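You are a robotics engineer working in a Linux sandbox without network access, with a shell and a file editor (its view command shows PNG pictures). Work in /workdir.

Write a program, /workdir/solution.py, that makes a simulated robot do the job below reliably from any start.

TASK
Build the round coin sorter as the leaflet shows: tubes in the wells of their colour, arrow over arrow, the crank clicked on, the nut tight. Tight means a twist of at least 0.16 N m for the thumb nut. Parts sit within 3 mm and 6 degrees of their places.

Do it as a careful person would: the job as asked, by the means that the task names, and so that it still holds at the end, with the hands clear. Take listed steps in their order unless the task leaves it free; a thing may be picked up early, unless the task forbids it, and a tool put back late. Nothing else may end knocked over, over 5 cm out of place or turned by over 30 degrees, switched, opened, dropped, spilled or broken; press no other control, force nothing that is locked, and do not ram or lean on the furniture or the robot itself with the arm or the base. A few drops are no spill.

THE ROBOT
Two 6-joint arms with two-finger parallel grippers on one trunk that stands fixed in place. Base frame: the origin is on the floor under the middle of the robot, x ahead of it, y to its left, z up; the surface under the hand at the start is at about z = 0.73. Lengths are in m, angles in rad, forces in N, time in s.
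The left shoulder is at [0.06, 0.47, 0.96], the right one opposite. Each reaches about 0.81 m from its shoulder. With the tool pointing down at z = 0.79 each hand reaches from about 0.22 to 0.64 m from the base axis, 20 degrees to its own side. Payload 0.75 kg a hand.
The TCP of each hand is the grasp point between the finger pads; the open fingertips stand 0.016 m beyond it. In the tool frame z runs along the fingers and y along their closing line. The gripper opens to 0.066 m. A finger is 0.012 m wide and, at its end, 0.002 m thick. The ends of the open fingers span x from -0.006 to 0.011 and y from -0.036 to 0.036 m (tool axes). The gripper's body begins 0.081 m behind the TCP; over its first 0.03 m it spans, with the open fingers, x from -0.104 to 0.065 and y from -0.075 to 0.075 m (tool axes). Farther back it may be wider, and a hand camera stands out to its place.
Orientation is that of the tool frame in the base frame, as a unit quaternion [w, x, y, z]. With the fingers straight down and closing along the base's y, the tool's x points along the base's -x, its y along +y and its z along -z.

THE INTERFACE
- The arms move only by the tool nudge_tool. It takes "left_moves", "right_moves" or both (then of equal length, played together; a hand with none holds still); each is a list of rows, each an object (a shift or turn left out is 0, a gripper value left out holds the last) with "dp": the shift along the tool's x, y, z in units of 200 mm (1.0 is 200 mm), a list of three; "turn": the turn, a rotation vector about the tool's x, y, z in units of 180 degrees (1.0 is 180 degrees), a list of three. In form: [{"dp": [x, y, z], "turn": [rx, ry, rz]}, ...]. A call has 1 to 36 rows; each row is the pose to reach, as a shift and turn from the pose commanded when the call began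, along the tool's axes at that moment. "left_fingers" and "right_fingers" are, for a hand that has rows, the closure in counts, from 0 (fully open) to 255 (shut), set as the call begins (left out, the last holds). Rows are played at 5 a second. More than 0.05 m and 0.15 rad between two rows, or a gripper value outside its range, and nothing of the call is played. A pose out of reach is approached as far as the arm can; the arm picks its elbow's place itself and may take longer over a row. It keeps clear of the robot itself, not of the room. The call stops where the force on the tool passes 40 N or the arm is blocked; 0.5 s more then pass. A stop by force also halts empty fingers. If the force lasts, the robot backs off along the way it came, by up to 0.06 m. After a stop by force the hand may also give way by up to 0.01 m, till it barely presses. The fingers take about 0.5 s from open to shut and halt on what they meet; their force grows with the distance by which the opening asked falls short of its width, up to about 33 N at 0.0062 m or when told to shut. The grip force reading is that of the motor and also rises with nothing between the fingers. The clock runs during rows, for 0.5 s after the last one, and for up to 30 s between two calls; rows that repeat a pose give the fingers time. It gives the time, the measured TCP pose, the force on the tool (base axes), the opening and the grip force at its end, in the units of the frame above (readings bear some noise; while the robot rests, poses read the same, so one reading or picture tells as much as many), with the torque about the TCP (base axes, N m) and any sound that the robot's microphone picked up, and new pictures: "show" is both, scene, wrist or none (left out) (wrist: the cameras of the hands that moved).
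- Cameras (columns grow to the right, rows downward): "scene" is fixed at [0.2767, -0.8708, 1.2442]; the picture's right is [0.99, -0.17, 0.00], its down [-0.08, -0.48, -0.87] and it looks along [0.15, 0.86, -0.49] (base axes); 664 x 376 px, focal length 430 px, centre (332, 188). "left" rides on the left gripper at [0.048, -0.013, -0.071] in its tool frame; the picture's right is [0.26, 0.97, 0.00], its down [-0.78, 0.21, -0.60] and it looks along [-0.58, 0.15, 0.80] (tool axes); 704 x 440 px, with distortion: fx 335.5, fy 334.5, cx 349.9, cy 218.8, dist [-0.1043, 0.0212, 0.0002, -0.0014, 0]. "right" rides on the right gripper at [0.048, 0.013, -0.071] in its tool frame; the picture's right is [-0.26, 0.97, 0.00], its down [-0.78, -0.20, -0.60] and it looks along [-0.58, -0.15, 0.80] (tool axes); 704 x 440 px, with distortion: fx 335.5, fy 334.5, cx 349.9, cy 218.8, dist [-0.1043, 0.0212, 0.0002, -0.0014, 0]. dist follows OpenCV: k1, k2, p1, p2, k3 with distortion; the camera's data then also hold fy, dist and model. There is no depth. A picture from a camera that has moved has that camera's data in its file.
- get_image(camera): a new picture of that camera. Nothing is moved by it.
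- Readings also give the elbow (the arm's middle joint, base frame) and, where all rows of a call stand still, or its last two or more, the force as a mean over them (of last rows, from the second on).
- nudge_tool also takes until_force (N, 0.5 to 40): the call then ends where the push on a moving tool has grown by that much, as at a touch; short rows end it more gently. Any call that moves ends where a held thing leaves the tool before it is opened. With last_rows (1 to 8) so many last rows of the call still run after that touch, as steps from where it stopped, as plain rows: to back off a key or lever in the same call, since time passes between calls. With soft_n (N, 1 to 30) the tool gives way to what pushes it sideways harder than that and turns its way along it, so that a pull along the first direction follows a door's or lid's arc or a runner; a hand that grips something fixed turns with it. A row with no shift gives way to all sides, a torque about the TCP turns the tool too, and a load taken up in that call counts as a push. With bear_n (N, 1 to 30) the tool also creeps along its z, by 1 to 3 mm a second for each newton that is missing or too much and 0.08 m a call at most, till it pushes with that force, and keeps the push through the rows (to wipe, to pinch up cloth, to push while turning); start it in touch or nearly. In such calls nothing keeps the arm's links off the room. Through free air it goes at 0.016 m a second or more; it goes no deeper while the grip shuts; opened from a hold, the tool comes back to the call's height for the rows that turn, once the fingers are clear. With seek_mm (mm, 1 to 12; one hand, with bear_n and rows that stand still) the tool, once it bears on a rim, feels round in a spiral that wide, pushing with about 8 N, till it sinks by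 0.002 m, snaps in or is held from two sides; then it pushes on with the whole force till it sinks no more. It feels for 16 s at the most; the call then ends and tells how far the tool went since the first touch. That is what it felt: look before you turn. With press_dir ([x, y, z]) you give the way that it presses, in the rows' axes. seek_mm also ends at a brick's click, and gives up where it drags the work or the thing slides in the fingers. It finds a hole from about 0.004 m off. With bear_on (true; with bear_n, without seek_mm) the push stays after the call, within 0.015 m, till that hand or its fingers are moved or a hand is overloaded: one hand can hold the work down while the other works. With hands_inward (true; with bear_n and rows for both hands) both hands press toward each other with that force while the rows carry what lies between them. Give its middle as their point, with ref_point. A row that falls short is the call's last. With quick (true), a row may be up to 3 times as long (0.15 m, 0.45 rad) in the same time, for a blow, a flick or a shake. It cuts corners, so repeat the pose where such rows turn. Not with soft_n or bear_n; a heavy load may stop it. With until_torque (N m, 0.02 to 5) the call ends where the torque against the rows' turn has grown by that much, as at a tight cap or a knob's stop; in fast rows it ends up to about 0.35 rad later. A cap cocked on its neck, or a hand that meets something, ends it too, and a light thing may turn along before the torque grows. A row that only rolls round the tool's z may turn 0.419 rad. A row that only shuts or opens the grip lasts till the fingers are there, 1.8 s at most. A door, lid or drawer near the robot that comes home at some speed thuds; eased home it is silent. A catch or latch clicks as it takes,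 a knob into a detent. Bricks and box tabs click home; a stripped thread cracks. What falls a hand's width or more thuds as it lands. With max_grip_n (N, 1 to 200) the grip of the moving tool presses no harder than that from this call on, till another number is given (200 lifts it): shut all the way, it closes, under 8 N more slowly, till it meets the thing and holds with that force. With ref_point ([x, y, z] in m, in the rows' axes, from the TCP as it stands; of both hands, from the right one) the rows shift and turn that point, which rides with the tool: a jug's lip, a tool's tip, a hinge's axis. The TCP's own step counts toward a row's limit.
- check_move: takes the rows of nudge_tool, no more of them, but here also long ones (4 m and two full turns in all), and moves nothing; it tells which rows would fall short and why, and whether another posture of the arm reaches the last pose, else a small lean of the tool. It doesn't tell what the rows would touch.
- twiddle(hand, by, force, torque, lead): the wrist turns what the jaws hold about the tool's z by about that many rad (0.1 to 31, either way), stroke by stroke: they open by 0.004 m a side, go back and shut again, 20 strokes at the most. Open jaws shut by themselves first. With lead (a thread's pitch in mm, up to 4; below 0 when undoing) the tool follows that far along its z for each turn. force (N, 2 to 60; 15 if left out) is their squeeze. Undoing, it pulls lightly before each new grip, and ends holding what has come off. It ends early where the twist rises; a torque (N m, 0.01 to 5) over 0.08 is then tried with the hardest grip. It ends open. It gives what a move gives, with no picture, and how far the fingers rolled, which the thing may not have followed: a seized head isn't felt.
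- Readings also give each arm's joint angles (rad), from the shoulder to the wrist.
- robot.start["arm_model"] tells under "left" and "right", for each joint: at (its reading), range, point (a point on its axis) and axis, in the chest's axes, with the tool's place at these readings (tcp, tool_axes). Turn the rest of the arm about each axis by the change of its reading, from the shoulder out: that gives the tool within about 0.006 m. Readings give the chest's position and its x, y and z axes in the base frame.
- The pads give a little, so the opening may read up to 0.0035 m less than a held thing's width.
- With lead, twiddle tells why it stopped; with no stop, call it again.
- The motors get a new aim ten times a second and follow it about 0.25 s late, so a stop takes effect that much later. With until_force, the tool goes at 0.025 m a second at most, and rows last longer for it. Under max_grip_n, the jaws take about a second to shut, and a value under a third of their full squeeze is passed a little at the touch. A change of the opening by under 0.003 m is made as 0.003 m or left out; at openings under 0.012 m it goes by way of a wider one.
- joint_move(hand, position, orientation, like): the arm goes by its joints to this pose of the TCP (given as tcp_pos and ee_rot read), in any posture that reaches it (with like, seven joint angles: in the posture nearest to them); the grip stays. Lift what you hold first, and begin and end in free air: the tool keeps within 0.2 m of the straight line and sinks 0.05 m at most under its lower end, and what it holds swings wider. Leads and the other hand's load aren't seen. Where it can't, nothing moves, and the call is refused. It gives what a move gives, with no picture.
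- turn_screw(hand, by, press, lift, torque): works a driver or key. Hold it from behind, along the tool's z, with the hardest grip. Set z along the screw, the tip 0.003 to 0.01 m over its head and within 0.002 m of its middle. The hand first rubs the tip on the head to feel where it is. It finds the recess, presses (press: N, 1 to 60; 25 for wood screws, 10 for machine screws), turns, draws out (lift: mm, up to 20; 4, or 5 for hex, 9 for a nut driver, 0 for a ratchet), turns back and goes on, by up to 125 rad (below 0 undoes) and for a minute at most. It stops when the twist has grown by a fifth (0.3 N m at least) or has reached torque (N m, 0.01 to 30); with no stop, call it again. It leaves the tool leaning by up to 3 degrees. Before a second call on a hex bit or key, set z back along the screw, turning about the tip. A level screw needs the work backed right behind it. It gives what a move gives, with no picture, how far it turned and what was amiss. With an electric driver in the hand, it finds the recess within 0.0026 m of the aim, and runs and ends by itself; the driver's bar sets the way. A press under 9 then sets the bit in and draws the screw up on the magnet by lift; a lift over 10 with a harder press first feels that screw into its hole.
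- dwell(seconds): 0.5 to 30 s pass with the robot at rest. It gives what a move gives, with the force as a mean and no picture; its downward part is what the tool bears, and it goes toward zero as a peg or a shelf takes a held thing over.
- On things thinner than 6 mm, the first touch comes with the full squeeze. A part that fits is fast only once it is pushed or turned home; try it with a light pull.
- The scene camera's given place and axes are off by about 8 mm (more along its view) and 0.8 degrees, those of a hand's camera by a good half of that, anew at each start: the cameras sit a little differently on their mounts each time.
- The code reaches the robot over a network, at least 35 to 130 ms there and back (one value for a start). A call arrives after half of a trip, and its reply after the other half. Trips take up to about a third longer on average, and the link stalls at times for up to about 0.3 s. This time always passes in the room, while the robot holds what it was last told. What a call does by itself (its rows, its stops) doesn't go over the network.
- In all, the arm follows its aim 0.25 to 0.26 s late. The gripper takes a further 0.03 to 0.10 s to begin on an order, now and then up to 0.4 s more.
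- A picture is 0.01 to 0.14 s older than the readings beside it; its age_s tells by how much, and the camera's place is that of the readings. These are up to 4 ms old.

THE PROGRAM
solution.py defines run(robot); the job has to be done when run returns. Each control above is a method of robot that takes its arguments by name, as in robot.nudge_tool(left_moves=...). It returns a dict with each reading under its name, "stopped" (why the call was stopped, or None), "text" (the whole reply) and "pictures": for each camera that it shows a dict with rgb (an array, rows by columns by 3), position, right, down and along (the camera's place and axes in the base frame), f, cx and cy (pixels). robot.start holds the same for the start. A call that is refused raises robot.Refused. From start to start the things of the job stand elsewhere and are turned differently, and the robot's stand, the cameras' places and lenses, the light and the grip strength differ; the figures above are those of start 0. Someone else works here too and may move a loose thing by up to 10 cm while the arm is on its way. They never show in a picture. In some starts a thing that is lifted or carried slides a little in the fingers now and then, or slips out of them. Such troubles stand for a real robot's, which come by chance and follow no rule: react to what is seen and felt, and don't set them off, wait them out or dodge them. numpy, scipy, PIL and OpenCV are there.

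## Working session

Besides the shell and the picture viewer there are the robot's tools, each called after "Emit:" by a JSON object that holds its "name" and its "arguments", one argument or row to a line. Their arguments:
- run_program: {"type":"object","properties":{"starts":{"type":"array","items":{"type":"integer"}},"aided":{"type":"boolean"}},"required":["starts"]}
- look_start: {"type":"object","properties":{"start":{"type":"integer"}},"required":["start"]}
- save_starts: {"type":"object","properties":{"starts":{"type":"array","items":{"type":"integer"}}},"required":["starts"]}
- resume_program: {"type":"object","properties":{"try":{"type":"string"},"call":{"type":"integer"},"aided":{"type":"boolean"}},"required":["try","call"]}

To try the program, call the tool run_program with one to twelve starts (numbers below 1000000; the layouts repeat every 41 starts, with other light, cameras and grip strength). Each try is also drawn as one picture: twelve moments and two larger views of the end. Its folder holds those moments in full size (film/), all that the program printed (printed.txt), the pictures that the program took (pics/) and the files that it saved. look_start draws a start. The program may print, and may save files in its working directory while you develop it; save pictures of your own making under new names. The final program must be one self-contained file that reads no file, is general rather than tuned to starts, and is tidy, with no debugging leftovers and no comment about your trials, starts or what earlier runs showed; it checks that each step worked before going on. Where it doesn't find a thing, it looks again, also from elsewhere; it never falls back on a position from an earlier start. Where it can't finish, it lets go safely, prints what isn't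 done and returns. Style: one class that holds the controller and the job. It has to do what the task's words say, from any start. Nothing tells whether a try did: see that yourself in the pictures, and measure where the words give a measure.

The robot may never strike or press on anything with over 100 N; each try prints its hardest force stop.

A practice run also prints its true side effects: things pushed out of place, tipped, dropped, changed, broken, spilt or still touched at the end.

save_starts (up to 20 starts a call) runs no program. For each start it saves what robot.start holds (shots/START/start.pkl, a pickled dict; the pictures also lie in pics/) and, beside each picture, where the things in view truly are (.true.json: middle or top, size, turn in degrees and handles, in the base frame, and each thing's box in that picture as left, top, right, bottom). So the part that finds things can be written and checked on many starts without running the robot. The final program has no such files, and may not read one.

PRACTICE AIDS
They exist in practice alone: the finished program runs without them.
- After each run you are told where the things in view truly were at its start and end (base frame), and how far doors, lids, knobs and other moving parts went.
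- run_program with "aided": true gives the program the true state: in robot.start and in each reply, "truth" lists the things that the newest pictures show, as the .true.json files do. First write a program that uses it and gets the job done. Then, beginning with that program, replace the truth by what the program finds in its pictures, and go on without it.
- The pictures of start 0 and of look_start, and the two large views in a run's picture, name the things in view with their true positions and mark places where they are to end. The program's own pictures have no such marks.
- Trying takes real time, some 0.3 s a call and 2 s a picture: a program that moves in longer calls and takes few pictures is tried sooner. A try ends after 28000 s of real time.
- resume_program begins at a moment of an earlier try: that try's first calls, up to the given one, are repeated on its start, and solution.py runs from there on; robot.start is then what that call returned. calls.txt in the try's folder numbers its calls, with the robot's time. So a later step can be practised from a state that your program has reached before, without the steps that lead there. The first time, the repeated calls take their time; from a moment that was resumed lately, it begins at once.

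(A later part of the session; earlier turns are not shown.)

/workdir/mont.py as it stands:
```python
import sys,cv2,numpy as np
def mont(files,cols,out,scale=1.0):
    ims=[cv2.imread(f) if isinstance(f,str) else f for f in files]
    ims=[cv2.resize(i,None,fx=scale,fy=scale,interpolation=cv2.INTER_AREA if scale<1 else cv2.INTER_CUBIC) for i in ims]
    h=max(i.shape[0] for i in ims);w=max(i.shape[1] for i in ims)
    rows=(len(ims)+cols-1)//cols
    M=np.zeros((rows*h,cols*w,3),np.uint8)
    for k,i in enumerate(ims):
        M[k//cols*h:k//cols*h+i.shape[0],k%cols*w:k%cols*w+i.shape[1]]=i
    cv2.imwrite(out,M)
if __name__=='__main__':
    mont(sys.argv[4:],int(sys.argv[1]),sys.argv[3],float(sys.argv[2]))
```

```bash
cd /workdir && sed -n 480,625p src/d_job.py; cat src/dev.py; cat x1.py; cat mk.py
```

```text
        return True

    def insert(self, arm, name):
        """Bring the held part over its place, aim it by the camera and lower it home."""
        form = SHAPES[name]

        def tool_at(height):
            return raised(self.seat_of(name), height) @ inverse(arm.grip)

        for _ in range(4):
            self.travel(arm, tool_at(form.entry + 10 * MM))
            view = self.look(arm)
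            self.check_grip(view)
            mouth = self.seat_of(name)[:3, 3] + UP * form.entry
            self.check_sorter(view, mouth, [(form, view.tool @ arm.grip)])
            foot = arm.grip[:3, 3]
            self.glide(arm, [tool_at(form.entry + 4 * MM)], 0.03)
            self.settle(arm, tool_at(form.entry + 3 * MM), foot, 0.6 * MM)
            lacking = self.lower(arm, tool_at(form.thread), foot, 6 * MM, 2.5 * MM)
            if lacking < max(form.entry - form.thread - 7 * MM, 3.5 * MM):
                self.poses[name] = self.tool(arm) @ arm.grip
                return True
            self.glide(arm, [tool_at(form.entry + 10 * MM)], 0.03, free=False)
        raise RuntimeError(f'the {name} does not go into its place')

    def click_on(self, arm):
        """Push the held crank straight down, harder and harder; tells whether it snapped on."""
        give = true_forward(arm, arm.joints)[1][2] / STIFFNESS
        resting, before = arm.joints + lead(arm, arm.joints, SINKING), len(self.sounds)
        snapped = False
        for force in np.arange(8, 34, 3):
            played = self.play(arm, [resting - give * force] * 3)
            snapped = any('snap' in sound or 'click' in sound for sound in self.sounds[before:])
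            if snapped or not played:
                break
        self.play(arm, [resting] * 2)
        return snapped

    def tighten(self, arm):
        """Turn the held nut on by small steps and return the twist that it takes.

        Only a few steps follow once it resists: the fingers would wring themselves off it.
        """
        twists = [0, 0]
        while (arm.command[5] < ROLL_LIMIT and min(twists[-2:]) < TIGHT and len(twists) < 16
               and sum(twist > SNUG for twist in twists) < 4):
            self.roll(arm, arm.command[5] + 0.04, 0.1)
            twists.append(self.reading[arm.side + '_wrist_torque'][2])
        return min(twists[-2:])

    def regrip_nut(self, arm):
        """Let go of the nut, wind the wrist back and take the nut again, plumb over the spindle."""
        form = SHAPES['thumb nut']
        self.set_fingers(arm, form.width + form.slack)
        self.roll(arm, -ROLL_LIMIT, 0.4)
        tool, spot = self.tool(arm), carry(self.seat_of('thumb nut'), [0, 0, 17 * MM])
        plumb = frame(spot, pointing_down(np.arctan2(-tool[0, 1], tool[1, 1]), 0))
        if abs(tool[2, 3] - spot[2]) > 2.5 * MM:
            self.glide(arm, [plumb], 0.03)
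        self.settle(arm, plumb, PAD * UP, 1.2 * MM)
        self.set_fingers(arm, 0)
        return abs(arm.opening - form.width) < 2.5 * MM

    def screw_on(self, arm):
        """Run the held nut down with the wrist, stroke by stroke; tells whether it is tight."""
        twist = 0
        for _ in range(14):
            if twist > SNUG or not self.roll(arm, ROLL_LIMIT - 0.4, 0.2, until_torque=0.1):
                twist = self.tighten(arm)
            if twist >= TIGHT or not self.regrip_nut(arm):
                break
        return twist >= TIGHT

    def inspect(self, arm, name):
        """Look at the sorter and tell whether the part sits in its place; None if it isn't seen."""
        form = SHAPES[name]
        spread = np.r_[1 * MM, 1 * MM, 4 * MM, 1 * DEG, 1 * DEG, 5 * DEG]
        for swing in (0, 50, -50):
            top = carry(self.seat_of(name), UP * form.height)
            view = self.look_at(arm, (top + self.poses['base'][:3, 3]) / 2, 0.22, swing)
            self.check_sorter(view, top, [(form, self.seat_of(name))])
            place, sorter = self.seat_of(name), self.things(self.built)
            guesses = [raised(place, height) for height in np.arange(0, form.entry + 4 * MM, 4 * MM)]
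            if form.thread:
                guesses = [guess @ upright((0, 0, 0), a * DEG) for guess in guesses for a in (0, 10, 20)]
            found = max((fit(view, [(form, guess)], spread, sorter) for guess in guesses),
                        key=lambda f: f.share)
            if found.share > 0.5:
                self.poses[name] = found.pose
                return np.linalg.norm(found.pose[:3, 3] - place[:3, 3]) < 2.2 * MM
        return None

    def fit_part(self, name):
        """One attempt to take the part and put it in; tells whether it then sits in its place."""
        arm = self.nearer_arm(self.poses[name][:3, 3])
        self.take_turn(arm)
        if not self.pick(arm, name):
            return False
        self.insert(arm, name)
        if name == 'crank' and not self.click_on(arm):
            self.release(arm, name)
            return False
        if name == 'thumb nut':
            arm.held = None
            if not self.screw_on(arm):
                self.release(arm, name)
                raise RuntimeError('the thumb nut did not come tight')
        self.release(arm, name)
        return self.inspect(arm, name)

    def mount(self, name):
        for arm in self.arms[::-1]:
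            self.survey(arm, [name])
        for _ in range(5 if name in self.poses else 0):
            try:
                if self.fit_part(name):
                    self.built.append(name)
                    return
            except Slipped:
                self.search(name)
        raise RuntimeError(f'the {name} could not be put in')

    def prepare(self):
        right, left = self.arms
        for arm in self.arms:
            self.relax(arm)
        for arm in self.arms:
            self.calibrate(arm, FIRST_VIEWS)
        self.survey(left, [*TUBES, *PILLARS, 'coin wheel'])
        self.survey(right, ['gauge plate', 'hopper ring', 'crank', 'collar', 'thumb nut'])
        pillars = sorted((self.poses.pop(name) for name in PILLARS if name in self.poses),
                         key=lambda pose: np.linalg.norm(pose[:3, 3] - left.shoulder))
        self.poses.update(zip(PILLARS, pillars))
        self.pull_base()
        for arm in self.arms:
            self.calibrate(arm, CLOSE_VIEWS)

    def build(self):
        self.prepare()
        for name in PARTS:
            self.mount(name)
        for arm in self.arms:
            self.park(arm)


# ================= dev harness =================
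import pickle, time, traceback, functools
np.set_printoptions(suppress=True, linewidth=220, precision=1)
LOG = []; LENIENT = False
import builtins
_out = open('log.txt', 'w')
def print(*a, **k): builtins.print(*a, file=_out, flush=True)
T0 = time.time()
class Tap:
    def __init__(s, r): s.r = r; s.n = 0; s.start = r.start; s.Refused = r.Refused; s.t = r.start['t']
    def __getattr__(s, k):
        f = getattr(s.r, k)
        def g(**kw):
            o = f(**kw); s.n += 1; s.t = o.get('t', s.t)
            if o.get('stopped'): print('   !! stopped', s.n, o['stopped'])
            for l in o['text'].split('\n'):
                if l.startswith('heard'): print('   ~~', s.n, l)
            return o
        return g
def mm(v): return np.round(np.asarray(v) * 1000, 1)
def ps(T): return 'None' if T is None else '%s y%.1f l%.1f' % (mm(T[:3, 3]), yaw_of(T) / DEG, lean_of(T) / DEG)
def fs(f): return 'n%d s%.2f d%s r%s' % (f.seen, f.share, mm(f.step[:3]), f.step[3:] / DEG)
class Dev(CoinSorterBuilder):
    def say(s, *a): print('[%d %.0f]' % (s.robot.n, s.robot.t), *a)
    def state(s): return {k: v for k, v in vars(s).items() if k != 'robot'}
    def check(s, tag):
        pickle.dump(s.state(), open('ck_%s.pkl' % tag.replace(' ', '_'), 'wb')); s.say('== checkpoint', tag)
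    def look(s, arm):
        v = super().look(arm); import sys
        LOG.append(dict(n=s.robot.n, by=sys._getframe(1).f_code.co_name + '/' + sys._getframe(2).f_code.co_name, side=arm.side, joints=v.joints, cal=arm.calibration.copy(), opening=arm.opening, gains=arm.gains.copy(),
                        poses=dict(s.poses), built=list(s.built), held=arm.held, grip=arm.grip, tool=v.tool, camera=v.camera))
        return v
    def follow(s, arm, path, free=True, opening=None):
        q0 = arm.joints; r = super().follow(arm, path, free, opening)
        if VERBOSE > 1:
            e = step_between(true_forward(arm, np.array(path[-1]))[0], s.tool(arm))
            s.say('      mv', arm.side[0], len(path), 'dq', np.round((path[-1] - q0) * 1000).astype(int), 'miss', mm(arm.joints - path[-1]), 'xyz', mm(e[:3]), 'F', s.reading[arm.side + '_contact_force'])
        return r
    def play(s, arm, commands, opening=None):
        r = super().play(arm, commands, opening); import sys
        f = sys._getframe(1); by = f.f_code.co_name
        if VERBOSE > 1 and by in ('settle', 'lower', 'press'):
            g, p = f.f_locals.get('goal', np.eye(4)), f.f_locals.get('point', np.zeros(3))
            s.say('      mv', by, len(commands), mm(carry(s.tool(arm), p) - carry(g, p)), step_between(g, s.tool(arm))[3:] / DEG, 'off', mm(arm.command - arm.joints), s.reading[arm.side + '_contact_force'])
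        return r
    def settle(s, arm, goal, point, tol):
        n = s.robot.n; super().settle(arm, goal, point, tol)
        if VERBOSE: s.say('   settle', s.robot.n - n, mm(carry(s.tool(arm), point) - carry(goal, point)), step_between(goal, s.tool(arm))[3:] / DEG)
    def lower(s, arm, goal, point, *a, **k):
        r = super().lower(arm, goal, point, *a, **k)
        if VERBOSE: s.say('   lower', a, mm(carry(s.tool(arm), point) - carry(goal, point)), step_between(goal, s.tool(arm))[3:] / DEG, 'off', mm(arm.command - arm.joints), s.reading[arm.side + '_contact_force'], s.reading[arm.side + '_opening'])
        return r
    def spot(s, view, name, centre, radius, **k):
        old = s.poses.get(name); r = super().spot(view, name, centre, radius, **k)
        if r is not None or radius < .1: s.say('  spot', name, ps(r), '' if old is None or r is None else mm(r[:3, 3] - old[:3, 3]))
        return r
    def sight_base(s, view, *a):
        r = super().sight_base(view, *a)
        if VERBOSE or r is None: s.say('  base', view.arm.side, ps(r))
        return r
    def calibrate(s, arm, views):
        super().calibrate(arm, views); c = arm.calibration
        s.say('cal', arm.side, 'misfit %.1f' % s.solve_calibration(), c[:6] / DEG, mm(c[6:9]), c[9:12] / DEG, mm(c[12:16]), mm(c[16:]), 'gains', np.round(arm.gains * 100), ps(s.poses['base']))
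    def working_spot(s):
        r = super().working_spot(); s.say('spot for base', ps(r)); return r
    def plan_grip(s, arm, name, goal):
        g = super().plan_grip(arm, name, goal)
        if VERBOSE: s.say('  plan', name, arm.side, 'yaw %.0f tilt %.0f' % (np.arctan2(-g[0, 1], g[1, 1]) / DEG, 180 - lean_of(g) / DEG), 'stretch %.3f %.3f' % (stretch(arm, s.poses[name] @ g), stretch(arm, goal @ g)))
        return g
    def grasp(s, arm, name, tool):
        r = super().grasp(arm, name, tool); s.say('  grasp', name, r, mm(arm.opening), mm(SHAPES[name].width)); return r
    def check_sorter(s, *a, **k):
        f = super().check_sorter(*a, **k); s.say('  sorter', fs(f)); return f
    def check_grip(s, view):
        f = super().check_grip(view); s.say('  grip', fs(f)); return f
    def inspect(s, arm, name):
        r = super().inspect(arm, name); e = step_between(s.seat_of(name), s.poses[name]) if name in s.poses else np.zeros(6)
        s.say('INSPECT', name, r, mm(e[:3]), e[3:] / DEG, 'real %.0f' % (time.time() - T0)); return r or LENIENT
    def roll(s, arm, angle, pace, **k):
        r = super().roll(arm, angle, pace, **k)
        s.say('   roll %.2f q6 %.3f' % (angle, arm.joints[5]), r, mm(s.tool(arm)[:3, 3] - s.seat_of('thumb nut')[:3, 3]), 'T', s.reading[arm.side + '_wrist_torque'][2], s.reading[arm.side + '_contact_force'], mm(arm.opening)); return r
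    def click_on(s, arm):
        n = s.robot.n; r = super().click_on(arm); s.say('  CLICK', r, s.robot.n - n); return r
    def screw_on(s, arm):
        r = super().screw_on(arm); s.say('  SCREW', r); return r
    def mount(s, name):
        s.check(name); super().mount(name)
def run(robot):
    t0 = time.time()
    if STATE:
        b = Dev.__new__(Dev); vars(b).update(pickle.loads(STATE)); b.robot = Tap(robot); b.robot.n = CALL0; b.sounds = []; b.note(robot.start)
    else:
        pickle.dump(robot.start, open('start.pkl', 'wb')); b = Dev(Tap(robot))
    try: script(b)
    except Exception as e: traceback.print_exc(file=_out); builtins.print('FAILED', repr(e)[:200])
    pickle.dump(LOG, open('log.pkl', 'wb')); b.check('end'); builtins.print('real %.0f s' % (time.time() - t0), 'built', len(b.built))
b.prepare()
for n in PARTS:
    try: b.mount(n)
    except RuntimeError as e:
        traceback.print_exc(file=_out); builtins.print('FAIL',e)
        if n not in TUBES or any(a.held for a in b.arms): break
        b.built.append(n); b.poses[n]=b.seat_of(n)
for a in b.arms: b.park(a)
"""mk.py 'script body' [verbose] [checkpoint file, call]  -> solution.py (dev build)"""
import sys,textwrap
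src=''.join(open('/workdir/src/%s.py'%f).read() for f in('a_geom','b_vision','c_arm','d_job','dev'))
st=open(sys.argv[3],'rb').read() if len(sys.argv)>3 else None
src+='VERBOSE=%s\nCALL0=%s\nSTATE=%r\ndef script(b):\n%s\n'%(sys.argv[2] if len(sys.argv)>2 else 0,sys.argv[4] if st else 0,st,textwrap.indent(sys.argv[1],'    '))
compile(src,'s','exec');open('/workdir/solution.py','w').write(src)
```

```bash
cd /workdir && cat src/b_vision.py; cat lib.py; cat ed.py
```

```text
# ---------------------------------------------------------------- vision

# Convex pieces that cover a finger, in tool axes and mm; y counts outward from its pad.
FINGER_HULLS = (
    [(8, 0, 16), (8, 2, 16), (-2, 0, 16), (-2, 2, 16), (15, 18, -20), (-10, 18, -20),
     (20, 4, -65), (-17, 4, -65), (20, 30, -50), (-17, 30, -65)],
    [(x, y, z) for y in (5, 27)
     for x, z in ((15, -25), (24, -39), (28.5, -48), (29, -54), (25, -68), (-10, -68))])


def camera_pose(picture):
    axes = np.array([picture['right'], picture['down'], picture['along']]).T
    return frame(picture['position'], Rotation.from_matrix(axes).as_matrix())


def pixels(view, points):
    """Where points given in the camera's axes show in the picture."""
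    depth = np.maximum(points[..., 2], 1e-3)
    x, y = points[..., 0] / depth, points[..., 1] / depth
    r2 = np.minimum(x * x + y * y, 4)
    fx, fy, cx, cy, k1, k2, p1, p2, k3 = view.lens
    gain = 1 + r2 * (k1 + r2 * (k2 + r2 * k3))
    return np.stack([(x * gain + 2 * p1 * x * y + p2 * (r2 + 2 * x * x)) * fx + cx,
                     (y * gain + p1 * (r2 + 2 * y * y) + 2 * p2 * x * y) * fy + cy], -1)


def sample(image, uv, mode=cv2.INTER_LINEAR):
    rows = np.ascontiguousarray(uv, np.float32).reshape(len(uv), -1, 2)
    values = [cv2.remap(image, rows[i:i + 30000], None, mode) for i in range(0, len(rows), 30000)]
    return np.concatenate(values).reshape(uv.shape[:-1] + image.shape[2:])


def make_view(picture, tool, mount, opening, gains, margin):
    """A picture with its camera's pose, and the part of it that the fingers leave free."""
    image = cv2.GaussianBlur(picture['rgb'].astype(np.float32), (0, 0), 0.7) * np.float32(gains)
    lens = [picture['f'], picture['fy'], picture['cx'] - 0.5, picture['cy'] - 0.5, *picture['dist']]
    view = Record(image=image, lens=[float(v) for v in lens], tool=tool, camera=tool @ mount,
                  fields={})
    free = np.zeros(image.shape[:2], np.uint8)
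    free[2:-2, 2:-2] = 1
    for side in (-1, 1):
        for hull in FINGER_HULLS:
            corners = (np.array(hull) * MM + [0, opening / 2, 0]) * [1, side, 1]
            points = np.linspace(corners[:, None], corners[None], 5).reshape(-1, 3)
            points = carry(inverse(mount), points)
            points = points[points[:, 2] > 0.3 * np.hypot(points[:, 0], points[:, 1])]
            hull = cv2.convexHull(pixels(view, points).astype(np.int32))
            cv2.fillConvexPoly(free, hull, 0)
            cv2.polylines(free, [hull], True, 0, 2 * margin)
    view.free = free
    return view


def edge_field(view, blur):
    """The directions of the picture's edges (as doubled angles), spread over `blur` pixels."""
    if blur not in view.fields:
        root = 16 * np.sqrt(view.image + 8)
        gx, gy = cv2.Sobel(root, -1, 1, 0) / 8, cv2.Sobel(root, -1, 0, 1) / 8
        field = np.dstack([(gx * gx - gy * gy).sum(2), 2 * (gx * gy).sum(2)])
        field *= (view.free / (np.linalg.norm(field, axis=2) + 40))[..., None]
        view.fields[blur] = cv2.GaussianBlur(field, (0, 0), blur)
    return view.fields[blur]


def hidden_by(solid, points, eye, margin):
    """Which points the cylinder, grown by `margin`, hides from the eye (all in its own axes)."""
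    ray, start = eye - points, points[:, :2] - solid.centre
    a = (ray[:, :2] ** 2).sum(1) + 1e-12
    b = (start * ray[:, :2]).sum(1)
    chord = np.sqrt(np.maximum(b * b - a * ((start ** 2).sum(1) - (solid.radius + margin) ** 2), 0))
    levels = np.sort((np.array([[solid.low + 0.2 * MM], [solid.high - 0.2 * MM]]) - points[:, 2])
                     / (ray[:, 2] + 1e-12), axis=0)
    enter = np.maximum(np.maximum((-b - chord) / a, levels[0]), 0)
    leave = np.minimum(np.minimum((-b + chord) / a, levels[1]), 1)
    hidden = leave > enter
    for *centre, radius in solid.holes:
        ends = points[:, :2] + np.stack([enter, leave])[..., None] * ray[:, :2]
        hidden &= np.linalg.norm(ends - centre, axis=2).max(0) > radius - margin
    return hidden


def contour(view, things, others=()):
    """The edges of things, given as (shape, pose), that neither they nor the others hide."""
    eye, samples, owners = view.camera[:3, 3], [], []
    for index, (form, pose) in enumerate(things):
        edges = [form.edges]
        for solid in form.solids:
            if solid.outlined:
                x, y = carry(inverse(pose), eye)[:2] - solid.centre
                spread = np.arccos(min(solid.radius / (np.hypot(x, y) + 1e-9), 1))
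                for angle in np.arctan2(y, x) + np.array([-spread, spread]):
                    foot = solid.centre + polar(solid.radius, angle / DEG)
                    if spread > 0.1:
                        edges.append(line((*foot, solid.low), (*foot, solid.high), 2.5 * MM))
        edges = np.vstack(edges)
        samples.append(np.c_[carry(pose, edges[:, :3]), edges[:, 3:] @ pose[:3, :3].T])
        owners.append(np.full(len(edges), index))
    samples, owners = np.vstack(samples), np.concatenate(owners)
    keep = np.ones(len(samples), bool)
    for index, (form, pose) in enumerate([*things, *others]):
        points, local_eye = carry(inverse(pose), samples[:, :3]), carry(inverse(pose), eye)
        margin = np.where(owners == index, -0.3 * MM, 0.8 * MM)
        for solid in form.solids:
            keep[keep] = ~hidden_by(solid, points[keep], local_eye, margin[keep])
    return samples[keep]


def trace(view, samples, placings):
    """Pixels and unit normals of edge samples under each of a stack of placings."""
    to_camera = (inverse(view.camera) @ placings).astype(samples.dtype)
    axes = to_camera[:, :3, :3].transpose(0, 2, 1)
    points = samples[:, :3] @ axes + to_camera[:, None, :3, 3]
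    uv = pixels(view, points)
    along = pixels(view, points + 0.3 * MM * (samples[:, 3:] @ axes)) - uv
    along /= np.hypot(along[..., :1], along[..., 1:]) + 1e-9
    return uv, np.stack([along[..., 1], -along[..., 0]], -1)


def colour_match(view, form, poses):
    """How well, from 0 to 1, the picture has the part's colour where each pose would put it."""
    to_camera = inverse(view.camera) @ poses
    uv = pixels(view, form.painted @ to_camera[:, :3, :3].transpose(0, 2, 1)
                + to_camera[:, None, :3, 3])
    free = sample(view.free, uv, cv2.INTER_NEAREST)
    seen, wanted = sample(view.image, uv) + 6, form.colour + 6
    hue = np.linalg.norm(seen / seen.sum(-1, keepdims=True) - wanted / wanted.sum(), axis=-1)
    light = np.log(seen.sum(-1) / wanted.sum())
    likeness = np.exp(-0.5 * (hue / 0.1) ** 2 - 0.5 * (light / 0.8) ** 2)
    return (likeness * free).sum(1) / np.maximum(free.sum(1), 0.25 * free.shape[1])


def best_poses(view, form, poses, spacing, count, others=()):
    """The few well separated poses of a stack under which the part's edges fit the picture best."""
    middle = poses[len(poses) // 2]
    samples = contour(view, [(form, middle)], others)
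    if len(samples) < 8:
        return []
    samples = samples[np.linspace(0, len(samples) - 1, min(len(samples), 120)).astype(int)]
    distance = np.linalg.norm(samples[:, :3] - view.camera[:3, 3], axis=1).mean()
    field = edge_field(view, round(float(np.clip(0.5 * spacing * view.lens[0] / distance, 1, 5))))
    scores = []
    for chunk in np.array_split(poses, len(poses) // 4000 + 1):
        uv, normal = trace(view, samples.astype(np.float32), chunk @ inverse(middle))
        nx, ny, edge = normal[..., 0], normal[..., 1], sample(field, uv)
        seen = sample(view.free, uv, cv2.INTER_NEAREST).sum(1)
        agreement = edge[..., 0] * (nx * nx - ny * ny) + edge[..., 1] * 2 * nx * ny
        scores.append(agreement.sum(1) / np.sqrt(np.maximum(seen, 10)))
    scores, best = np.concatenate(scores), []
    while len(best) < count and scores.max() > 0:
        best.append(poses[scores.argmax()])
        scores[np.linalg.norm(poses[:, :3, 3] - best[-1][:3, 3], axis=1) < 2.5 * spacing] = 0
    return best


def nearest_edges(view, uv, normal, reach):
    """How far along each normal the picture has an edge, and whether it has one at all."""
    steps = np.arange(-reach - 1, reach + 1.01, 0.5)
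    path = uv[:, None] + steps[:, None] * normal[:, None]
    sideways = normal[:, None, ::-1] * [1, -1]
    left, mid, right = (sample(view.image, path + k * sideways) for k in (-1, 0, 1))
    profile = (left + mid + right) / 3
    slope = np.linalg.norm(profile[:, 2:] - profile[:, :-2], axis=2)
    before, here, after = slope[:, :-2], slope[:, 1:-1], slope[:, 2:]
    across = np.linalg.norm(right - left, axis=2)[:, 2:-2] / 2
    peak = (here >= before) & (here > after) & (here > 1.7 * across) & (here > 2.5)
    peak &= sample(view.free, path[:, 2:-2], cv2.INTER_NEAREST) > 0
    merit = peak * np.sqrt(here) * np.exp(-0.5 * (steps[2:-2] / reach) ** 2)
    pick = (np.arange(len(uv)), merit.argmax(1))
    a, b, c = before[pick], here[pick], after[pick]
    return steps[2:-2][pick[1]] + 0.25 * (a - c) / np.minimum(a - 2 * b + c, -1e-6), peak[pick]


def fit(view, things, spread, others=(), reaches=(6, 4, 3, 2, 2), pivot=None):
    """Move things as one body until their edges lie on the picture's.

    `spread` tells how far they may plausibly shift, and turn about the pivot (six values). The
    result holds that step, the first thing's pose, the number of edge samples in view, and the
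    share of them that the picture confirms.
    """
    first = things[0][1]
    origin = frame(first[:3, 3] if pivot is None else pivot)
    total, prior = np.zeros(6), np.diag(1 / np.square(spread))
    result = Record(step=total, pose=first, seen=0, share=0.0, whole=0.0)
    for reach in reaches:
        pose = moved(origin, total)
        shift = pose @ inverse(origin)
        samples = contour(view, [(form, shift @ at) for form, at in things], others)
        if len(samples) < 8:
            break
        probes = [moved(origin, total + 1e-5 * e) @ inverse(pose) for e in np.eye(7, 6, -1)]
        uv, normal = trace(view, samples, np.array(probes))
        seen = sample(view.free, uv[0], cv2.INTER_NEAREST) > 0
        if seen.sum() < 8:
            break
        uv, normal = uv[:, seen], normal[0, seen]
        offset, found = nearest_edges(view, uv[0], normal, reach)
        jacobian = ((uv[1:] - uv[0]) * normal).sum(2).T / 1e-5
        step = np.zeros(6)
        for _ in range(6):
            miss = (offset - jacobian @ step) / max(0.5, reach / 3)
            weighted = jacobian.T * found / (1 + miss ** 2) ** 2 / 0.5 ** 2
            step = np.linalg.solve(weighted @ jacobian + prior, weighted @ offset - prior @ total)
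        total = total + step
        confirmed = found & (np.abs(offset - jacobian @ step) < 0.9)
        result = Record(step=total, pose=moved(origin, total) @ inverse(origin) @ first,
                        seen=int(seen.sum()), share=confirmed.mean(), whole=seen.mean())
    return result


def sightings(view, form, centre, radius, yaws, spread, others=(), count=3):
    """Fits of a part that stands upright near `centre`, the most convincing first."""
    spacing = 3 * MM if radius > 30 * MM else 1.5 * MM
    x, y = np.mgrid[-radius:radius + 1e-6:spacing, -radius:radius + 1e-6:spacing].reshape(2, -1)
    spots = centre + np.c_[x, y, 0 * x]
    if form.period:
        spots, yaws = np.tile(spots, (len(yaws), 1)), np.repeat(yaws, len(spots))
    else:
        toward = view.camera[:3, 3] - spots
        yaws = np.arctan2(toward[:, 1], toward[:, 0])
    poses = np.tile(np.eye(4), (len(spots), 1, 1))
    poses[:, :3, 3] = spots
    poses[:, 0, 0] = poses[:, 1, 1] = np.cos(yaws)
    poses[:, 1, 0], poses[:, 0, 1] = np.sin(yaws), -np.sin(yaws)
    poses = poses[colour_match(view, form, poses) > 0.3]
    fits = []
    for pose in best_poses(view, form, poses, spacing, count, others) if len(poses) else ():
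        found = fit(view, [(form, pose)], spread, others, (8, 6, 4, 3, 2, 2))
        found.colour = colour_match(view, form, found.pose[None])[0]
        fits.append(found)
    return sorted(fits, key=lambda f: -f.share * np.sqrt(f.seen * f.colour))
import pickle,sys,time
from mont import mont
for f in 'a_geom','b_vision','c_arm': exec(compile(open('/workdir/src/%s.py'%f).read(),f,'exec'))
np.set_printoptions(suppress=True,linewidth=200,precision=2)
def overlay(view,things,others=(),S=2,crop=None,im=None,col=(0,255,0)):
    if im is None:
        im=np.clip(view.image[:,:,::-1],0,255).astype(np.uint8); im[cv2.dilate(view.free,None)>view.free]=(255,0,255)
        im=cv2.resize(im,None,fx=S,fy=S,interpolation=cv2.INTER_CUBIC)
    M=contour(view,things,others); uv,n=trace(view,M,np.eye(4)[None]);uv=uv[0]
    for p in uv:
        if np.abs(p).max()<3000: cv2.circle(im,tuple(int(a) for a in np.round(((p+.5)*S-.5)*16)),12,col,-1,cv2.LINE_AA,4)
    if crop:
        c=np.clip(((uv.max(0)+uv.min(0))/2*S).astype(int),crop,np.array(im.shape[1::-1])-crop); im=im[c[1]-crop:c[1]+crop,c[0]-crop:c[0]+crop]
    return im
import glob,json,os
def load(run):
    d=glob.glob('/workdir/runs/%s*'%run)[0]; L=pickle.load(open(d+'/log.pkl','rb'))
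    F=sorted(glob.glob(d+'/pics/*.json'),key=lambda f:int(os.path.basename(f).split('_')[0])); F=[(f,json.load(open(f))) for f in F if 'true' not in f]
    k=len(F)-1
    for e in L[::-1]:
        while not F[k][0].endswith(e['side']+'.json'): k-=1
        e['file'],e['json']=F[k][0][:-5]+'.png',F[k][1]; k-=1
    return {e['n']:e for e in L}
def getview(e):
    j=dict(e['json']); j['rgb']=cv2.imread(e['file'])[:,:,::-1]
    return make_view(j,e['tool'],inverse(e['tool'])@e['camera'],e['opening'],e['gains'],4)
def th(e,names): return [(SHAPES[n],e['poses'][n]) for n in names]
def mm(v): return np.round(np.asarray(v)*1000,1)
def fs(f): return 'n%d s%.2f d%s r%s' % (f.seen, f.share, mm(f.step[:3]), f.step[3:] / DEG)
def sub(f,a,b,n=1):
    s=open(f).read(); assert s.count(a)>=1,(f,a); open(f,'w').write(s.replace(a,b) if n==0 else s.replace(a,b,n))
def between(f,a,b,new):
    s=open(f).read(); i=s.index(a); j=s.index(b,i) if b else len(s); open(f,'w').write(s[:i]+new+s[j:])
A,B,C,D,V='src/a_geom.py','src/b_vision.py','src/c_arm.py','src/d_job.py','src/dev.py'
```

```bash
cd /workdir && ls runs | tail -8; head -80 runs/017_start1/log.txt | cut -c1-230
```

```text
016_start3
016_start4
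016_start5
016_start6
017_start1
017_start2
017_start4
017_start5
[5 8]   base right [ 524.7 -101.3  756.9] y-0.6 l1.9
[7 13]   base right [519.  -92.3 752.8] y-1.0 l0.2
[9 17]   base right [517.5 -85.4 754. ] y1.3 l0.3
[11 22]   base right [516.6 -86.4 752.4] y1.4 l0.3
[13 26]   base right [516.1 -86.6 752.1] y1.6 l0.0
[13 26] cal right misfit 2.2 [-0.  -0.6 -0.4  2.3  0.8 -2.5] [-3.2  0.2 -1.1] [ 0.2  0.2 -0. ] [-17.4   5.2  -4.6  -3.9] [ 0.   0.  -4.5] gains [ 85.  99. 116.] [516.2 -86.7 752. ] y1.6 l0.0
[16 35]   base left [ 523.2 -101.8  756. ] y-0.6 l1.2
[18 41]   base left [520.6 -89.6 751.4] y1.1 l0.3
[20 45]   base left [519.3 -92.9 752.2] y1.1 l0.0
[22 50]   base left [520.8 -91.9 752.3] y1.0 l0.1
[24 54]   base left [520.6 -92.2 752.2] y1.0 l0.0
[24 54] cal left misfit 2.2 [-0.2  0.2 -0.1  0.   0.7  1.5] [ 2.  -1.6 -0.7] [ 0.   0.4 -0. ] [-1.6  3.1  0.2  1.8] [-0.3  0.6  1.4] gains [ 91.  99. 110.] [520.6 -92.3 752. ] y1.0 l0.0
[26 59]   spot purple tube [368.3 213.1 732.9] y0.0 l0.0 
[26 59]   spot green tube [448.3 146.6 733. ] y0.0 l0.0 
[26 59]   spot orange tube [368.9 346.1 733.1] y0.0 l0.0 
[26 59]   spot yellow tube [449.2 212.9 732.5] y0.0 l0.0 
[26 59]   spot red tube [369.  279.7 732.8] y0.0 l0.0 
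[26 59]   spot first pillar [552.8 200.4 733.7] y0.0 l0.0 
[26 59]   spot second pillar [552.9 140.2 733.3] y0.0 l0.0 
[26 59]   spot coin wheel [587.6 307.5 734.4] y-0.3 l0.0 
[28 63]   spot blue tube [448.5 280.1 733.1] y0.0 l0.0 
[28 63]   spot white tube [448.5 346.2 733.2] y0.0 l0.0 
[28 63]   spot third pillar [618.1 200.9 732.9] y0.0 l0.0 
[28 63]   spot fourth pillar [616.9 141.4 733.7] y0.0 l0.0 
[34 72]   spot teal tube [366.1 146.9 734. ] y0.0 l0.0 
[37 76]   spot gauge plate [ 569.7 -320.2  737.4] y1.1 l0.0 
[37 76]   spot hopper ring [ 390.4 -426.   735. ] y1.1 l0.0 
[37 76]   spot crank [ 432.7 -262.9  734.8] y1.4 l0.0 
[37 76]   spot collar [ 352.5 -284.5  735.3] y0.0 l0.0 
[39 82]   spot thumb nut [ 570.9 -460.4  735.5] y-29.1 l0.0 
[39 82] spot for base [411.2 -39.1 752. ] y0.0 l0.0
[41 85]   sorter n543 s0.98 d[-0.   0.5 -0. ] r[-0.  -0.1  0. ]
[41 85]   plan base right yaw 45 tilt 0 stretch 0.550 0.510
[43 89]    settle 0 [ 0.3 -0.   0.2] [-0.2  0.1 -0. ]
[44 90]    lower (0.015,) [-1.1 -1.1 -0.1] [-0.3  0.2 -0.1] off [-2.1 -7.3 -1.8  2.3 -3.3 -6.4] [-0.9, -1.3, 4.0] 0.026
[47 93]    settle 3 [-0.3  0.2 -2.1] [-0.   0.2 -0.1]
[48 95]   grasp base False 17.3 14.0
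[52 101]   base right [520.1 -92.  752.5] y1.0 l0.1
[54 106]   sorter n542 s0.98 d[ 0.5  0.  -0. ] r[-0. -0. -0.]
[54 106]   plan base right yaw 45 tilt 0 stretch 0.550 0.510
[56 109]    settle 0 [-0.  -1.  -0.6] [0.  0.2 0.1]
[58 112]    lower (0.015,) [-0.5 -1.7 -0.3] [-0.2  0.3  0.1] off [  0.6 -10.    5.5  -0.7 -10.    5.4] [-0.6, -0.5, 5.2] 0.026
[59 113]    settle 1 [ 0.6 -0.6 -0.7] [-0.  -0.1 -0.5]
[60 114]   grasp base False 17.3 14.0
[64 121]   base right [520.5 -91.9 752. ] y1.0 l0.1
[66 126]   sorter n543 s0.97 d[-0.1 -0.2 -0. ] r[ 0.  0. -0.]
[66 126]   plan base right yaw 45 tilt 0 stretch 0.550 0.510
[68 129]    settle 0 [-1.  -0.5 -1. ] [-0.3  0.4 -0.2]
[70 132]    lower (0.015,) [-0.  -0.3  5.7] [-0.1  0.  -0.2] off [ -1.3  12.1   4.7   2.3 -24.2  -7. ] [3.5, 3.1, 21.5] 0.0257
[70 132]   grasp base False 25.7 14.0
[74 137]   base right [579.1 -88.4 752.2] y-2.3 l0.1
[76 142]   base right [578.8 -88.3 752.1] y-2.3 l0.0
[78 147]   base right [579.2 -89.  752.1] y-2.3 l0.1
[80 153]   base right [578.9 -89.3 750.8] y-2.3 l0.2
[82 159]   base right [579.  -89.  752.4] y-2.3 l0.1
[84 165]   base right [579.2 -88.8 752.5] y-2.4 l0.2
[86 171]   base right [578.2 -88.4 751.8] y-2.3 l0.1
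[86 171] cal right misfit 3.6 [-0.6 -0.4 -0.1  2.3  0.6 -2.5] [-3.1 -0.1  1.3] [ 0.2  0.3 -0. ] [-8.4  4.5 -5.3 -7.1] [ 0.3 -0.5 -1.5] gains [ 86.  99. 115.] [578.8 -88.8 752. ] y-2.3 l0.0
[89 182]   base left [579.1 -88.6 751.9] y-2.3 l0.1
[91 189]   base left [578.4 -88.5 752.1] y-2.3 l0.1
[93 195]   base left [578.  -88.4 751.2] y-2.2 l0.1
[95 202]   base left [578.3 -88.7 752. ] y-2.3 l0.0
[97 209]   base left [578.5 -88.7 752.2] y-2.3 l0.1
[99 215]   base left [578.2 -88.4 751.7] y-2.2 l0.0
[99 215] cal left misfit 3.6 [-0.2  0.2  0.1  0.   0.7  1.6] [ 1.9 -1.9 -0.7] [ 0.   0.4 -0. ] [ 1.   6.6 -2.8  2.3] [-0.3  0.9  0.7] gains [ 90. 100. 110.] [578.3 -88.5 752. ] y-2.3 l0.0
[99 215] == checkpoint purple tube
[99 215]   plan purple tube left yaw -40 tilt 40 stretch 0.267 0.677
[101 223]   spot purple tube [367.4 212.9 732.6] y0.0 l0.0 [-1.  -0.3 -0.3]
[101 223]   plan purple tube left yaw -40 tilt 40 stretch 0.267 0.677
[110 231]    settle 8 [-22.9  15.7  36.3] [ 1.2  0.4 -1.6]
[111 234]    lower (0.015,) [-11.1   1.8 132.8] [-6.1 -8.  -1.9] off [  -1.3  236.6  -64.5  418.5  217.9 -395.6] [-3.5, 1.1, 2.9] 0.042
[111 234]   grasp purple tube False 42.0 29.6
[113 236]   plan purple tube left yaw -40 tilt 40 stretch 0.267 0.677
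[115 237]   spot purple tube [367.7 213.3 732.7] y0.0 l0.0 [0.3 0.4 0.1]
[115 237]   plan purple tube left yaw -40 tilt 40 stretch 0.267 0.677
[124 259]    settle 8 [ 1.6 -7.7 38.1] [-3.4 -3.8 -1.9]
[125 260]    lower (0.015,) [  9.9 -14.2  90.9] [-6.9 -8.2 -1.9] off [  -2.2  143.   -14.6  148.9    3.5 -123.9] [2.6, -1.3, 5.7] 0.042
[125 260]   grasp purple tube False 42.0 29.6
[127 264]   plan purple tube left yaw -40 tilt 40 stretch 0.267 0.677
[129 266]   spot purple tube [367.4 213.5 732.5] y0.0 l0.0 [-0.2  0.3 -0.2]
```

```bash
cd /workdir && grep -n "third pillar" runs/017_start2/log.txt | head -3; awk '/checkpoint third pillar/,0' runs/017_start2/log.txt | cut -c1-200 | head -60
```

```text
22:[28 61]   spot third pillar [504.3 352.6 736.1] y0.0 l0.0 
219:[377 648] == checkpoint third pillar
220:[377 648]   plan third pillar left yaw -40 tilt 0 stretch 0.527 0.560
[377 648] == checkpoint third pillar
[377 648]   plan third pillar left yaw -40 tilt 0 stretch 0.527 0.560
[379 652]   spot third pillar [569.2 354.3 735.9] y0.0 l0.0 [-0.4  1.6  1.4]
[379 652]   plan third pillar left yaw -40 tilt 0 stretch 0.526 0.560
[380 654]    settle 0 [ 0.  -0.9 -0.3] [-0.1 -0.  -0. ]
[381 656]    lower (0.015,) [ 0.8 -1.3  1.1] [-0.1 -0.  -0. ] off [ -4.4 -11.   13.9   0.2 -13.7  -2.7] [3.7, -0.9, 4.1] 0.0257
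[382 657]    settle 1 [-0.  -0.3 -0.4] [0.1 0.1 0.1]
[383 658]   grasp third pillar True 12.5 14.0
[386 667]   grip n54 s0.91 d[-0.4 -0.9  1.9] r[-0.1  0.3  0. ]
[386 667]   sorter n485 s0.89 d[ 0.1 -0.4  0.9] r[-0.2 -0.2  0. ]
[388 669]    settle 1 [-0.1  0.  -0.8] [ 0.1 -0.1 -0.2]
[391 673]    lower (0.006, 0.0025) [-0.8  0.3  0.1] [ 0.1  0.1 -0.2] off [  0.6 -10.8   8.7   1.2  -9.9   3. ] [0.5, -2.3, 3.9] 0.0125
[395 679]   sorter n1104 s0.87 d[ 0.1  0.2 -0.3] r[-0.1  0.1 -0. ]
[395 679] INSPECT third pillar False [-0.4  0.9  2.7] [-0.6 -0.3  0. ] real 1240
[396 683]   plan third pillar right yaw 60 tilt 0 stretch 0.499 0.496
[398 688]   spot third pillar [289.9 -36.5 741.2] y0.0 l0.0 [-0.8 -1.3 -0.1]
[398 688]   plan third pillar right yaw 60 tilt 0 stretch 0.496 0.496
[399 689]    settle 0 [-0.3 -0.2 -1.3] [-0.2  0.4 -0.1]
[400 691]    lower (0.015,) [-0.4 -0.9 -1.3] [-0.2  0.3 -0.1] off [ -0.9 -11.8   4.3  -2.9  -7.2  -3.6] [2.4, 3.5, 5.0] 0.026
[400 691]    settle 0 [-0.4 -0.9 -1.3] [-0.2  0.3 -0.1]
[401 692]   grasp third pillar True 12.3 14.0
[404 697]   grip n53 s0.91 d[-0.6 -0.7  2.5] r[-0.2 -0.2  0.1]
[404 697]   sorter n297 s0.67 d[-0.7 -0.7  0.1] r[-0.1  0.   0.1]
[407 700]    settle 2 [ 0.  -0.3 -0.2] [-0.2 -0.   0. ]
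[410 704]    lower (0.006, 0.0025) [1.2 2.5 0.9] [-0.1 -0.1  0. ] off [  2.8 -15.8   2.8  -1.7 -10.7  -2.9] [-1.5, -0.4, 3.6] 0.0125
[414 709]   sorter n1085 s0.77 d[-0.   0.6 -0.1] r[-0.3 -0.  -0. ]
[414 709] INSPECT third pillar False [-0.9 -0.7  4.5] [ 0.2 -0.3 -0. ] real 1300
[414 709]   plan third pillar right yaw 60 tilt 0 stretch 0.494 0.496
[416 711]   spot third pillar [289.7 -37.  741.4] y0.0 l0.0 [ 0.2 -0.1 -1.7]
[416 711]   plan third pillar right yaw 60 tilt 0 stretch 0.495 0.496
[419 715]    settle 2 [ 0.3 -0.7 -2.4] [ 0.5 -0.3 -0. ]
[421 718]    lower (0.015,) [1.1 1.6 0.3] [ 0.6 -0.6 -0.1] off [  2.  -11.4  -3.3  -2.3  -3.7  -3.6] [-1.4, -1.9, 3.8] 0.0255
[423 720]    settle 2 [ 0.2  0.7 -0.4] [ 0.2 -0.2  0.2]
[424 721]   grasp third pillar True 12.5 14.0
[427 726]   grip n52 s0.85 d[-0.6  0.1  2.4] r[ 0.4 -0.4  0. ]
[427 726]   sorter n311 s0.72 d[ 0.1 -0.6  0.4] r[-0.1  0.   0. ]
[428 727]    settle 0 [ 0.2 -0.3 -0.6] [-0.1 -0.1  0.1]
[431 730]    lower (0.006, 0.0025) [ 0.3 -0.7  0.7] [-0.1 -0.  -0. ] off [ -0.1 -11.7   2.8  -0.1  -6.   -3.5] [0.9, 2.9, 4.6] 0.0125
[435 735]   sorter n1085 s0.76 d[-0.1  0.5 -0.5] r[-0.3 -0.   0. ]
[435 735] INSPECT third pillar False [-0.4 -1.2  3.6] [ 0.2 -0.4  0. ] real 1352
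[435 735]   plan third pillar right yaw 60 tilt 0 stretch 0.493 0.496
[437 737]   spot third pillar [290.  -37.8 741.3] y0.0 l0.0 [ 0.1 -0.4 -0.8]
[437 737]   plan third pillar right yaw 60 tilt 0 stretch 0.495 0.496
[439 740]    settle 1 [ 0.7 -1.3 -2.7] [-0.3  0.1 -0.1]
[440 742]    lower (0.015,) [-0.8 -1.1  1. ] [-0.3  0.   0.1] off [ 3.3 -7.5 -4.9 -3.2  0.5  1.5] [1.8, 3.8, 4.9] 0.026
[444 746]    settle 4 [-0.5  0.3 -1.6] [-0.   0.3  0.2]
[445 747]   grasp third pillar True 12.5 14.0
[448 752]   grip n53 s0.91 d[-1.1 -0.   1.8] r[ 0.3 -0.1  0. ]
[448 752]   sorter n316 s0.75 d[ 0.1 -0.5  0.5] r[-0.2 -0.  -0.1]
[453 757]    settle 4 [-0.2 -0.5 -2. ] [-0.2  0.3 -0. ]
[456 761]    lower (0.006, 0.0025) [ 0.7 -0.   0.7] [-0.3  0.5  0.1] off [  0.4 -14.    3.4  -2.3 -12.7  -3.9] [-0.4, -0.6, 4.8] 0.0125
[460 766]   sorter n1090 s0.77 d[ 0.   0.6 -0.4] r[-0.4 -0.   0. ]
[460 766] INSPECT third pillar False [-0.4 -0.6  4.6] [ 0.2 -0.4  0. ] real 1418
[460 766]   plan third pillar right yaw 60 tilt 0 stretch 0.494 0.496
[462 768]   spot third pillar [289.8 -37.  741.8] y0.0 l0.0 [-0.2 -0.3 -1.4]
[462 768]   plan third pillar right yaw 60 tilt 0 stretch 0.495 0.496
[463 770]    settle 0 [ 0.6 -0.1  1. ] [ 0.1 -0.3 -0.2]
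[465 772]    lower (0.015,) [-0.2 -1.3  0.5] [ 0.1 -0.2  0.2] off [ 1.5 -5.9 -6.6 -2.7 -2.1  2.9] [0.3, 2.2, 4.9] 0.0255
[472 779]    settle 7 [-0.1 -0.3  0.2] [-0.2  0.2 -0.1]
[473 781]   grasp third pillar True 12.5 14.0
```

```bash
cd /workdir && grep -E "INSPECT" runs/017_start{2,4,5}/log.txt | cut -c1-130; awk '/checkpoint thumb nut/,0' runs/017_start4/log.txt | cut -c1-200 | head -90
```

```text
runs/017_start2/log.txt:[132 279] INSPECT purple tube True [ 0.2  0.2 -0.6] [ 0.5  0.4 -0. ] real 475
runs/017_start2/log.txt:[156 314] INSPECT green tube True [ 0.5 -0.3 -0.5] [ 0.  -0.3 -0. ] real 534
runs/017_start2/log.txt:[174 345] INSPECT orange tube True [-0.4 -0.   0.7] [0.3 0.2 0. ] real 579
runs/017_start2/log.txt:[201 386] INSPECT blue tube True [-0.1 -0.6  0.5] [ 0.2  0.4 -0. ] real 636
runs/017_start2/log.txt:[224 420] INSPECT yellow tube True [-0.1  0.4  0.7] [ 0.5  0.3 -0. ] real 694
runs/017_start2/log.txt:[271 489] INSPECT teal tube True [ 0.  -0.8  0.6] [-0.   0.2 -0. ] real 847
runs/017_start2/log.txt:[294 524] INSPECT red tube True [-0.1  0.4  0.6] [ 0.8  0.5 -0. ] real 915
runs/017_start2/log.txt:[331 581] INSPECT white tube True [-0.2  0.4  0.3] [ 0.   0.2 -0. ] real 1043
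runs/017_start2/log.txt:[356 617] INSPECT first pillar True [-1.1 -0.   1.7] [-0.6 -0.3 -0. ] real 1115
runs/017_start2/log.txt:[377 648] INSPECT second pillar True [-0.6  0.3  1.8] [ 0.1 -0.4 -0. ] real 1182
runs/017_start2/log.txt:[395 679] INSPECT third pillar False [-0.4  0.9  2.7] [-0.6 -0.3  0. ] real 1240
runs/017_start2/log.txt:[414 709] INSPECT third pillar False [-0.9 -0.7  4.5] [ 0.2 -0.3 -0. ] real 1300
runs/017_start2/log.txt:[435 735] INSPECT third pillar False [-0.4 -1.2  3.6] [ 0.2 -0.4  0. ] real 1352
runs/017_start2/log.txt:[460 766] INSPECT third pillar False [-0.4 -0.6  4.6] [ 0.2 -0.4  0. ] real 1418
runs/017_start2/log.txt:[487 798] INSPECT third pillar False [-0.2 -1.   4.5] [ 0.3 -0.4  0. ] real 1484
runs/017_start4/log.txt:[106 230] INSPECT purple tube True [ 0.8  0.4 -0.5] [ 0.2 -0.1  0. ] real 400
runs/017_start4/log.txt:[133 267] INSPECT green tube True [ 0.8  0.3 -0.2] [ 0.1 -0.2  0. ] real 468
runs/017_start4/log.txt:[164 316] INSPECT orange tube True [ 0.4 -0.3  0.1] [ 0.2  0.  -0. ] real 547
runs/017_start4/log.txt:[182 347] INSPECT blue tube True [-0.2  0.1 -0.1] [-0.1 -0.1 -0. ] real 593
runs/017_start4/log.txt:[205 380] INSPECT yellow tube True [ 0.3 -0.   0. ] [ 0.1  0.1 -0. ] real 646
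runs/017_start4/log.txt:[226 415] INSPECT teal tube True [-0.1 -0.1 -0. ] [-0.1  0.  -0. ] real 711
runs/017_start4/log.txt:[250 450] INSPECT red tube True [-0.   0.7 -0.1] [ 0.1 -0.2 -0. ] real 783
runs/017_start4/log.txt:[283 502] INSPECT white tube True [ 1.2  0.5 -0.1] [ 0.3 -0.1  0. ] real 890
runs/017_start4/log.txt:[310 540] INSPECT first pillar True [ 0.4  0.2 -0.6] [ 0.1 -0.1  0. ] real 970
runs/017_start4/log.txt:[339 578] INSPECT second pillar True [0.5 0.3 0.1] [ 0.  -0.1  0. ] real 1044
runs/017_start4/log.txt:[367 618] INSPECT third pillar True [ 0.1 -0.   0.6] [-0.1 -0.1 -0. ] real 1123
runs/017_start4/log.txt:[384 646] INSPECT fourth pillar True [ 0.1 -0.3  2. ] [-0.2 -0.4  0. ] real 1184
runs/017_start4/log.txt:[409 687] INSPECT gauge plate True [-0.4  0.6  0.1] [0.2 0.2 0.1] real 1266
runs/017_start4/log.txt:[427 717] INSPECT hopper ring True [ 0.1  0.2 -0.6] [-0.  -0.1 -0.1] real 1328
runs/017_start4/log.txt:[451 757] INSPECT coin wheel True [-0.8  0.4  0.1] [-0.2 -0.2 -0.7] real 1431
runs/017_start4/log.txt:[484 804] INSPECT crank True [ 0.2  0.7 -0.3] [-0.2 -0.6 -0. ] real 1574
runs/017_start4/log.txt:[506 835] INSPECT collar True [ 0.3 -0.1 -0.5] [ 0.  -0.1 -0. ] real 1650
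runs/017_start5/log.txt:[116 233] INSPECT purple tube True [ 0.2 -0.  -1.2] [0.4 0.7 0. ] real 400
runs/017_start5/log.txt:[147 278] INSPECT green tube True [0.3 0.  0. ] [0.3 0.3 0. ] real 484
runs/017_start5/log.txt:[181 329] INSPECT orange tube True [0.7 0.3 0.7] [0.5 0.3 0. ] real 571
runs/017_start5/log.txt:[207 366] INSPECT blue tube True [0.1 0.7 0.2] [ 0.1  0.2 -0. ] real 624
runs/017_start5/log.txt:[240 413] INSPECT yellow tube True [0.  0.1 0.7] [ 0.5  0.4 -0. ] real 701
runs/017_start5/log.txt:[264 450] INSPECT teal tube True [-0.3 -0.3  0.1] [ 0.1  0.3 -0. ] real 776
runs/017_start5/log.txt:[303 508] INSPECT red tube True [-0.1 -0.3 -0.1] [-0.   0.1  0. ] real 893
runs/017_start5/log.txt:[329 545] INSPECT white tube True [0.7 0.1 0.7] [ 0.2 -0.1 -0. ] real 972
runs/017_start5/log.txt:[362 590] INSPECT first pillar True [0.3 0.2 0.1] [0.  0.2 0. ] real 1068
runs/017_start5/log.txt:[390 627] INSPECT second pillar True [-0.6  0.5  1.9] [-0.  -0.6 -0. ] real 1143
runs/017_start5/log.txt:[414 666] INSPECT third pillar True [0.3 1.  1.7] [-0.3 -0.2  0. ] real 1224
runs/017_start5/log.txt:[440 702] INSPECT fourth pillar False [-0.6  0.5  4.9] [-0.1 -0.3 -0. ] real 1292
runs/017_start5/log.txt:[458 725] INSPECT fourth pillar False [-0.3  0.7  4.5] [-0.  -0.3 -0. ] real 1341
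runs/017_start5/log.txt:[489 767] INSPECT fourth pillar False [-0.7  0.6  5.4] [-0.1 -0.4 -0. ] real 1446
runs/017_start5/log.txt:[518 807] INSPECT fourth pillar False [-1.1  1.2  5. ] [-0.1 -0.4 -0. ] real 1545
runs/017_start5/log.txt:[535 830] INSPECT fourth pillar False [-0.7  0.7  5.7] [-0.2 -0.5  0. ] real 1592
[506 835] == checkpoint thumb nut
[506 835]   plan thumb nut right yaw 45 tilt 8 stretch 0.458 0.569
[508 840]   spot thumb nut [ 523.1 -348.2  731.2] y-2.1 l0.0 [-4.3 -0.5 -2.4]
[508 840]   plan thumb nut right yaw 45 tilt 8 stretch 0.453 0.569
[509 842]    settle 0 [-1.  -0.3 -1.6] [-0.2  0.5 -0.2]
[511 845]    lower (0.015,) [-1.7 -0.5  0. ] [-0.2  0.2 -0.4] off [ -0.4  -4.7  -0.    8.4  -1.3 -10.9] [4.6, 1.1, 4.4] 0.0389
[516 850]    settle 5 [0.5 0.3 0.4] [0.2 0.1 0.4]
[517 851]   grasp thumb nut True 26.4 27.4
[520 859]   grip n58 s0.91 d[ 0.  -0.5 -0.4] r[ 0.4  0.7 -0. ]
[520 859]   sorter n549 s0.73 d[-0.3 -0.1 -0.2] r[-0.   0.2  0. ]
[521 860]    settle 0 [-0.6 -0.1  1.4] [-0.3  0.1  0.2]
[524 864]    lower (0.006, 0.0025) [-0.9  0.9  0.1] [-0.2  0.2  0.1] off [ -0.2 -15.   15.4   0.7 -13.9  -1.9] [3.7, 6.5, 9.0] 0.0264
[525 869]    roll 2.40 q6 2.401 True [-1.4 -0.6 22.3] T -0.01 [8.0, 13.7, 10.1] 26.5
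[527 874]    roll -2.80 q6 -2.796 True [-2.5 -2.1 19.5] T 0.03 [-10.2, -18.5, -2.3] 43.5
[535 884]    settle 8 [ 0.1  0.1 -1.1] [ 2.4 -1.5  0. ]
[536 886]   SCREW False
Traceback (most recent call last):
  File "solution.py", line 1332, in script
    try: b.mount(n)
         ~~~~~~~^^^
  File "solution.py", line 1316, in mount
    s.check(name); super().mount(name)
                   ~~~~~~~~~~~~~^^^^^^
  File "solution.py", line 1200, in mount
    if self.fit_part(name):
       ~~~~~~~~~~~~~^^^^^^
  File "solution.py", line 1191, in fit_part
    raise RuntimeError('the thumb nut did not come tight')
RuntimeError: the thumb nut did not come tight
[540 892] == checkpoint end
```

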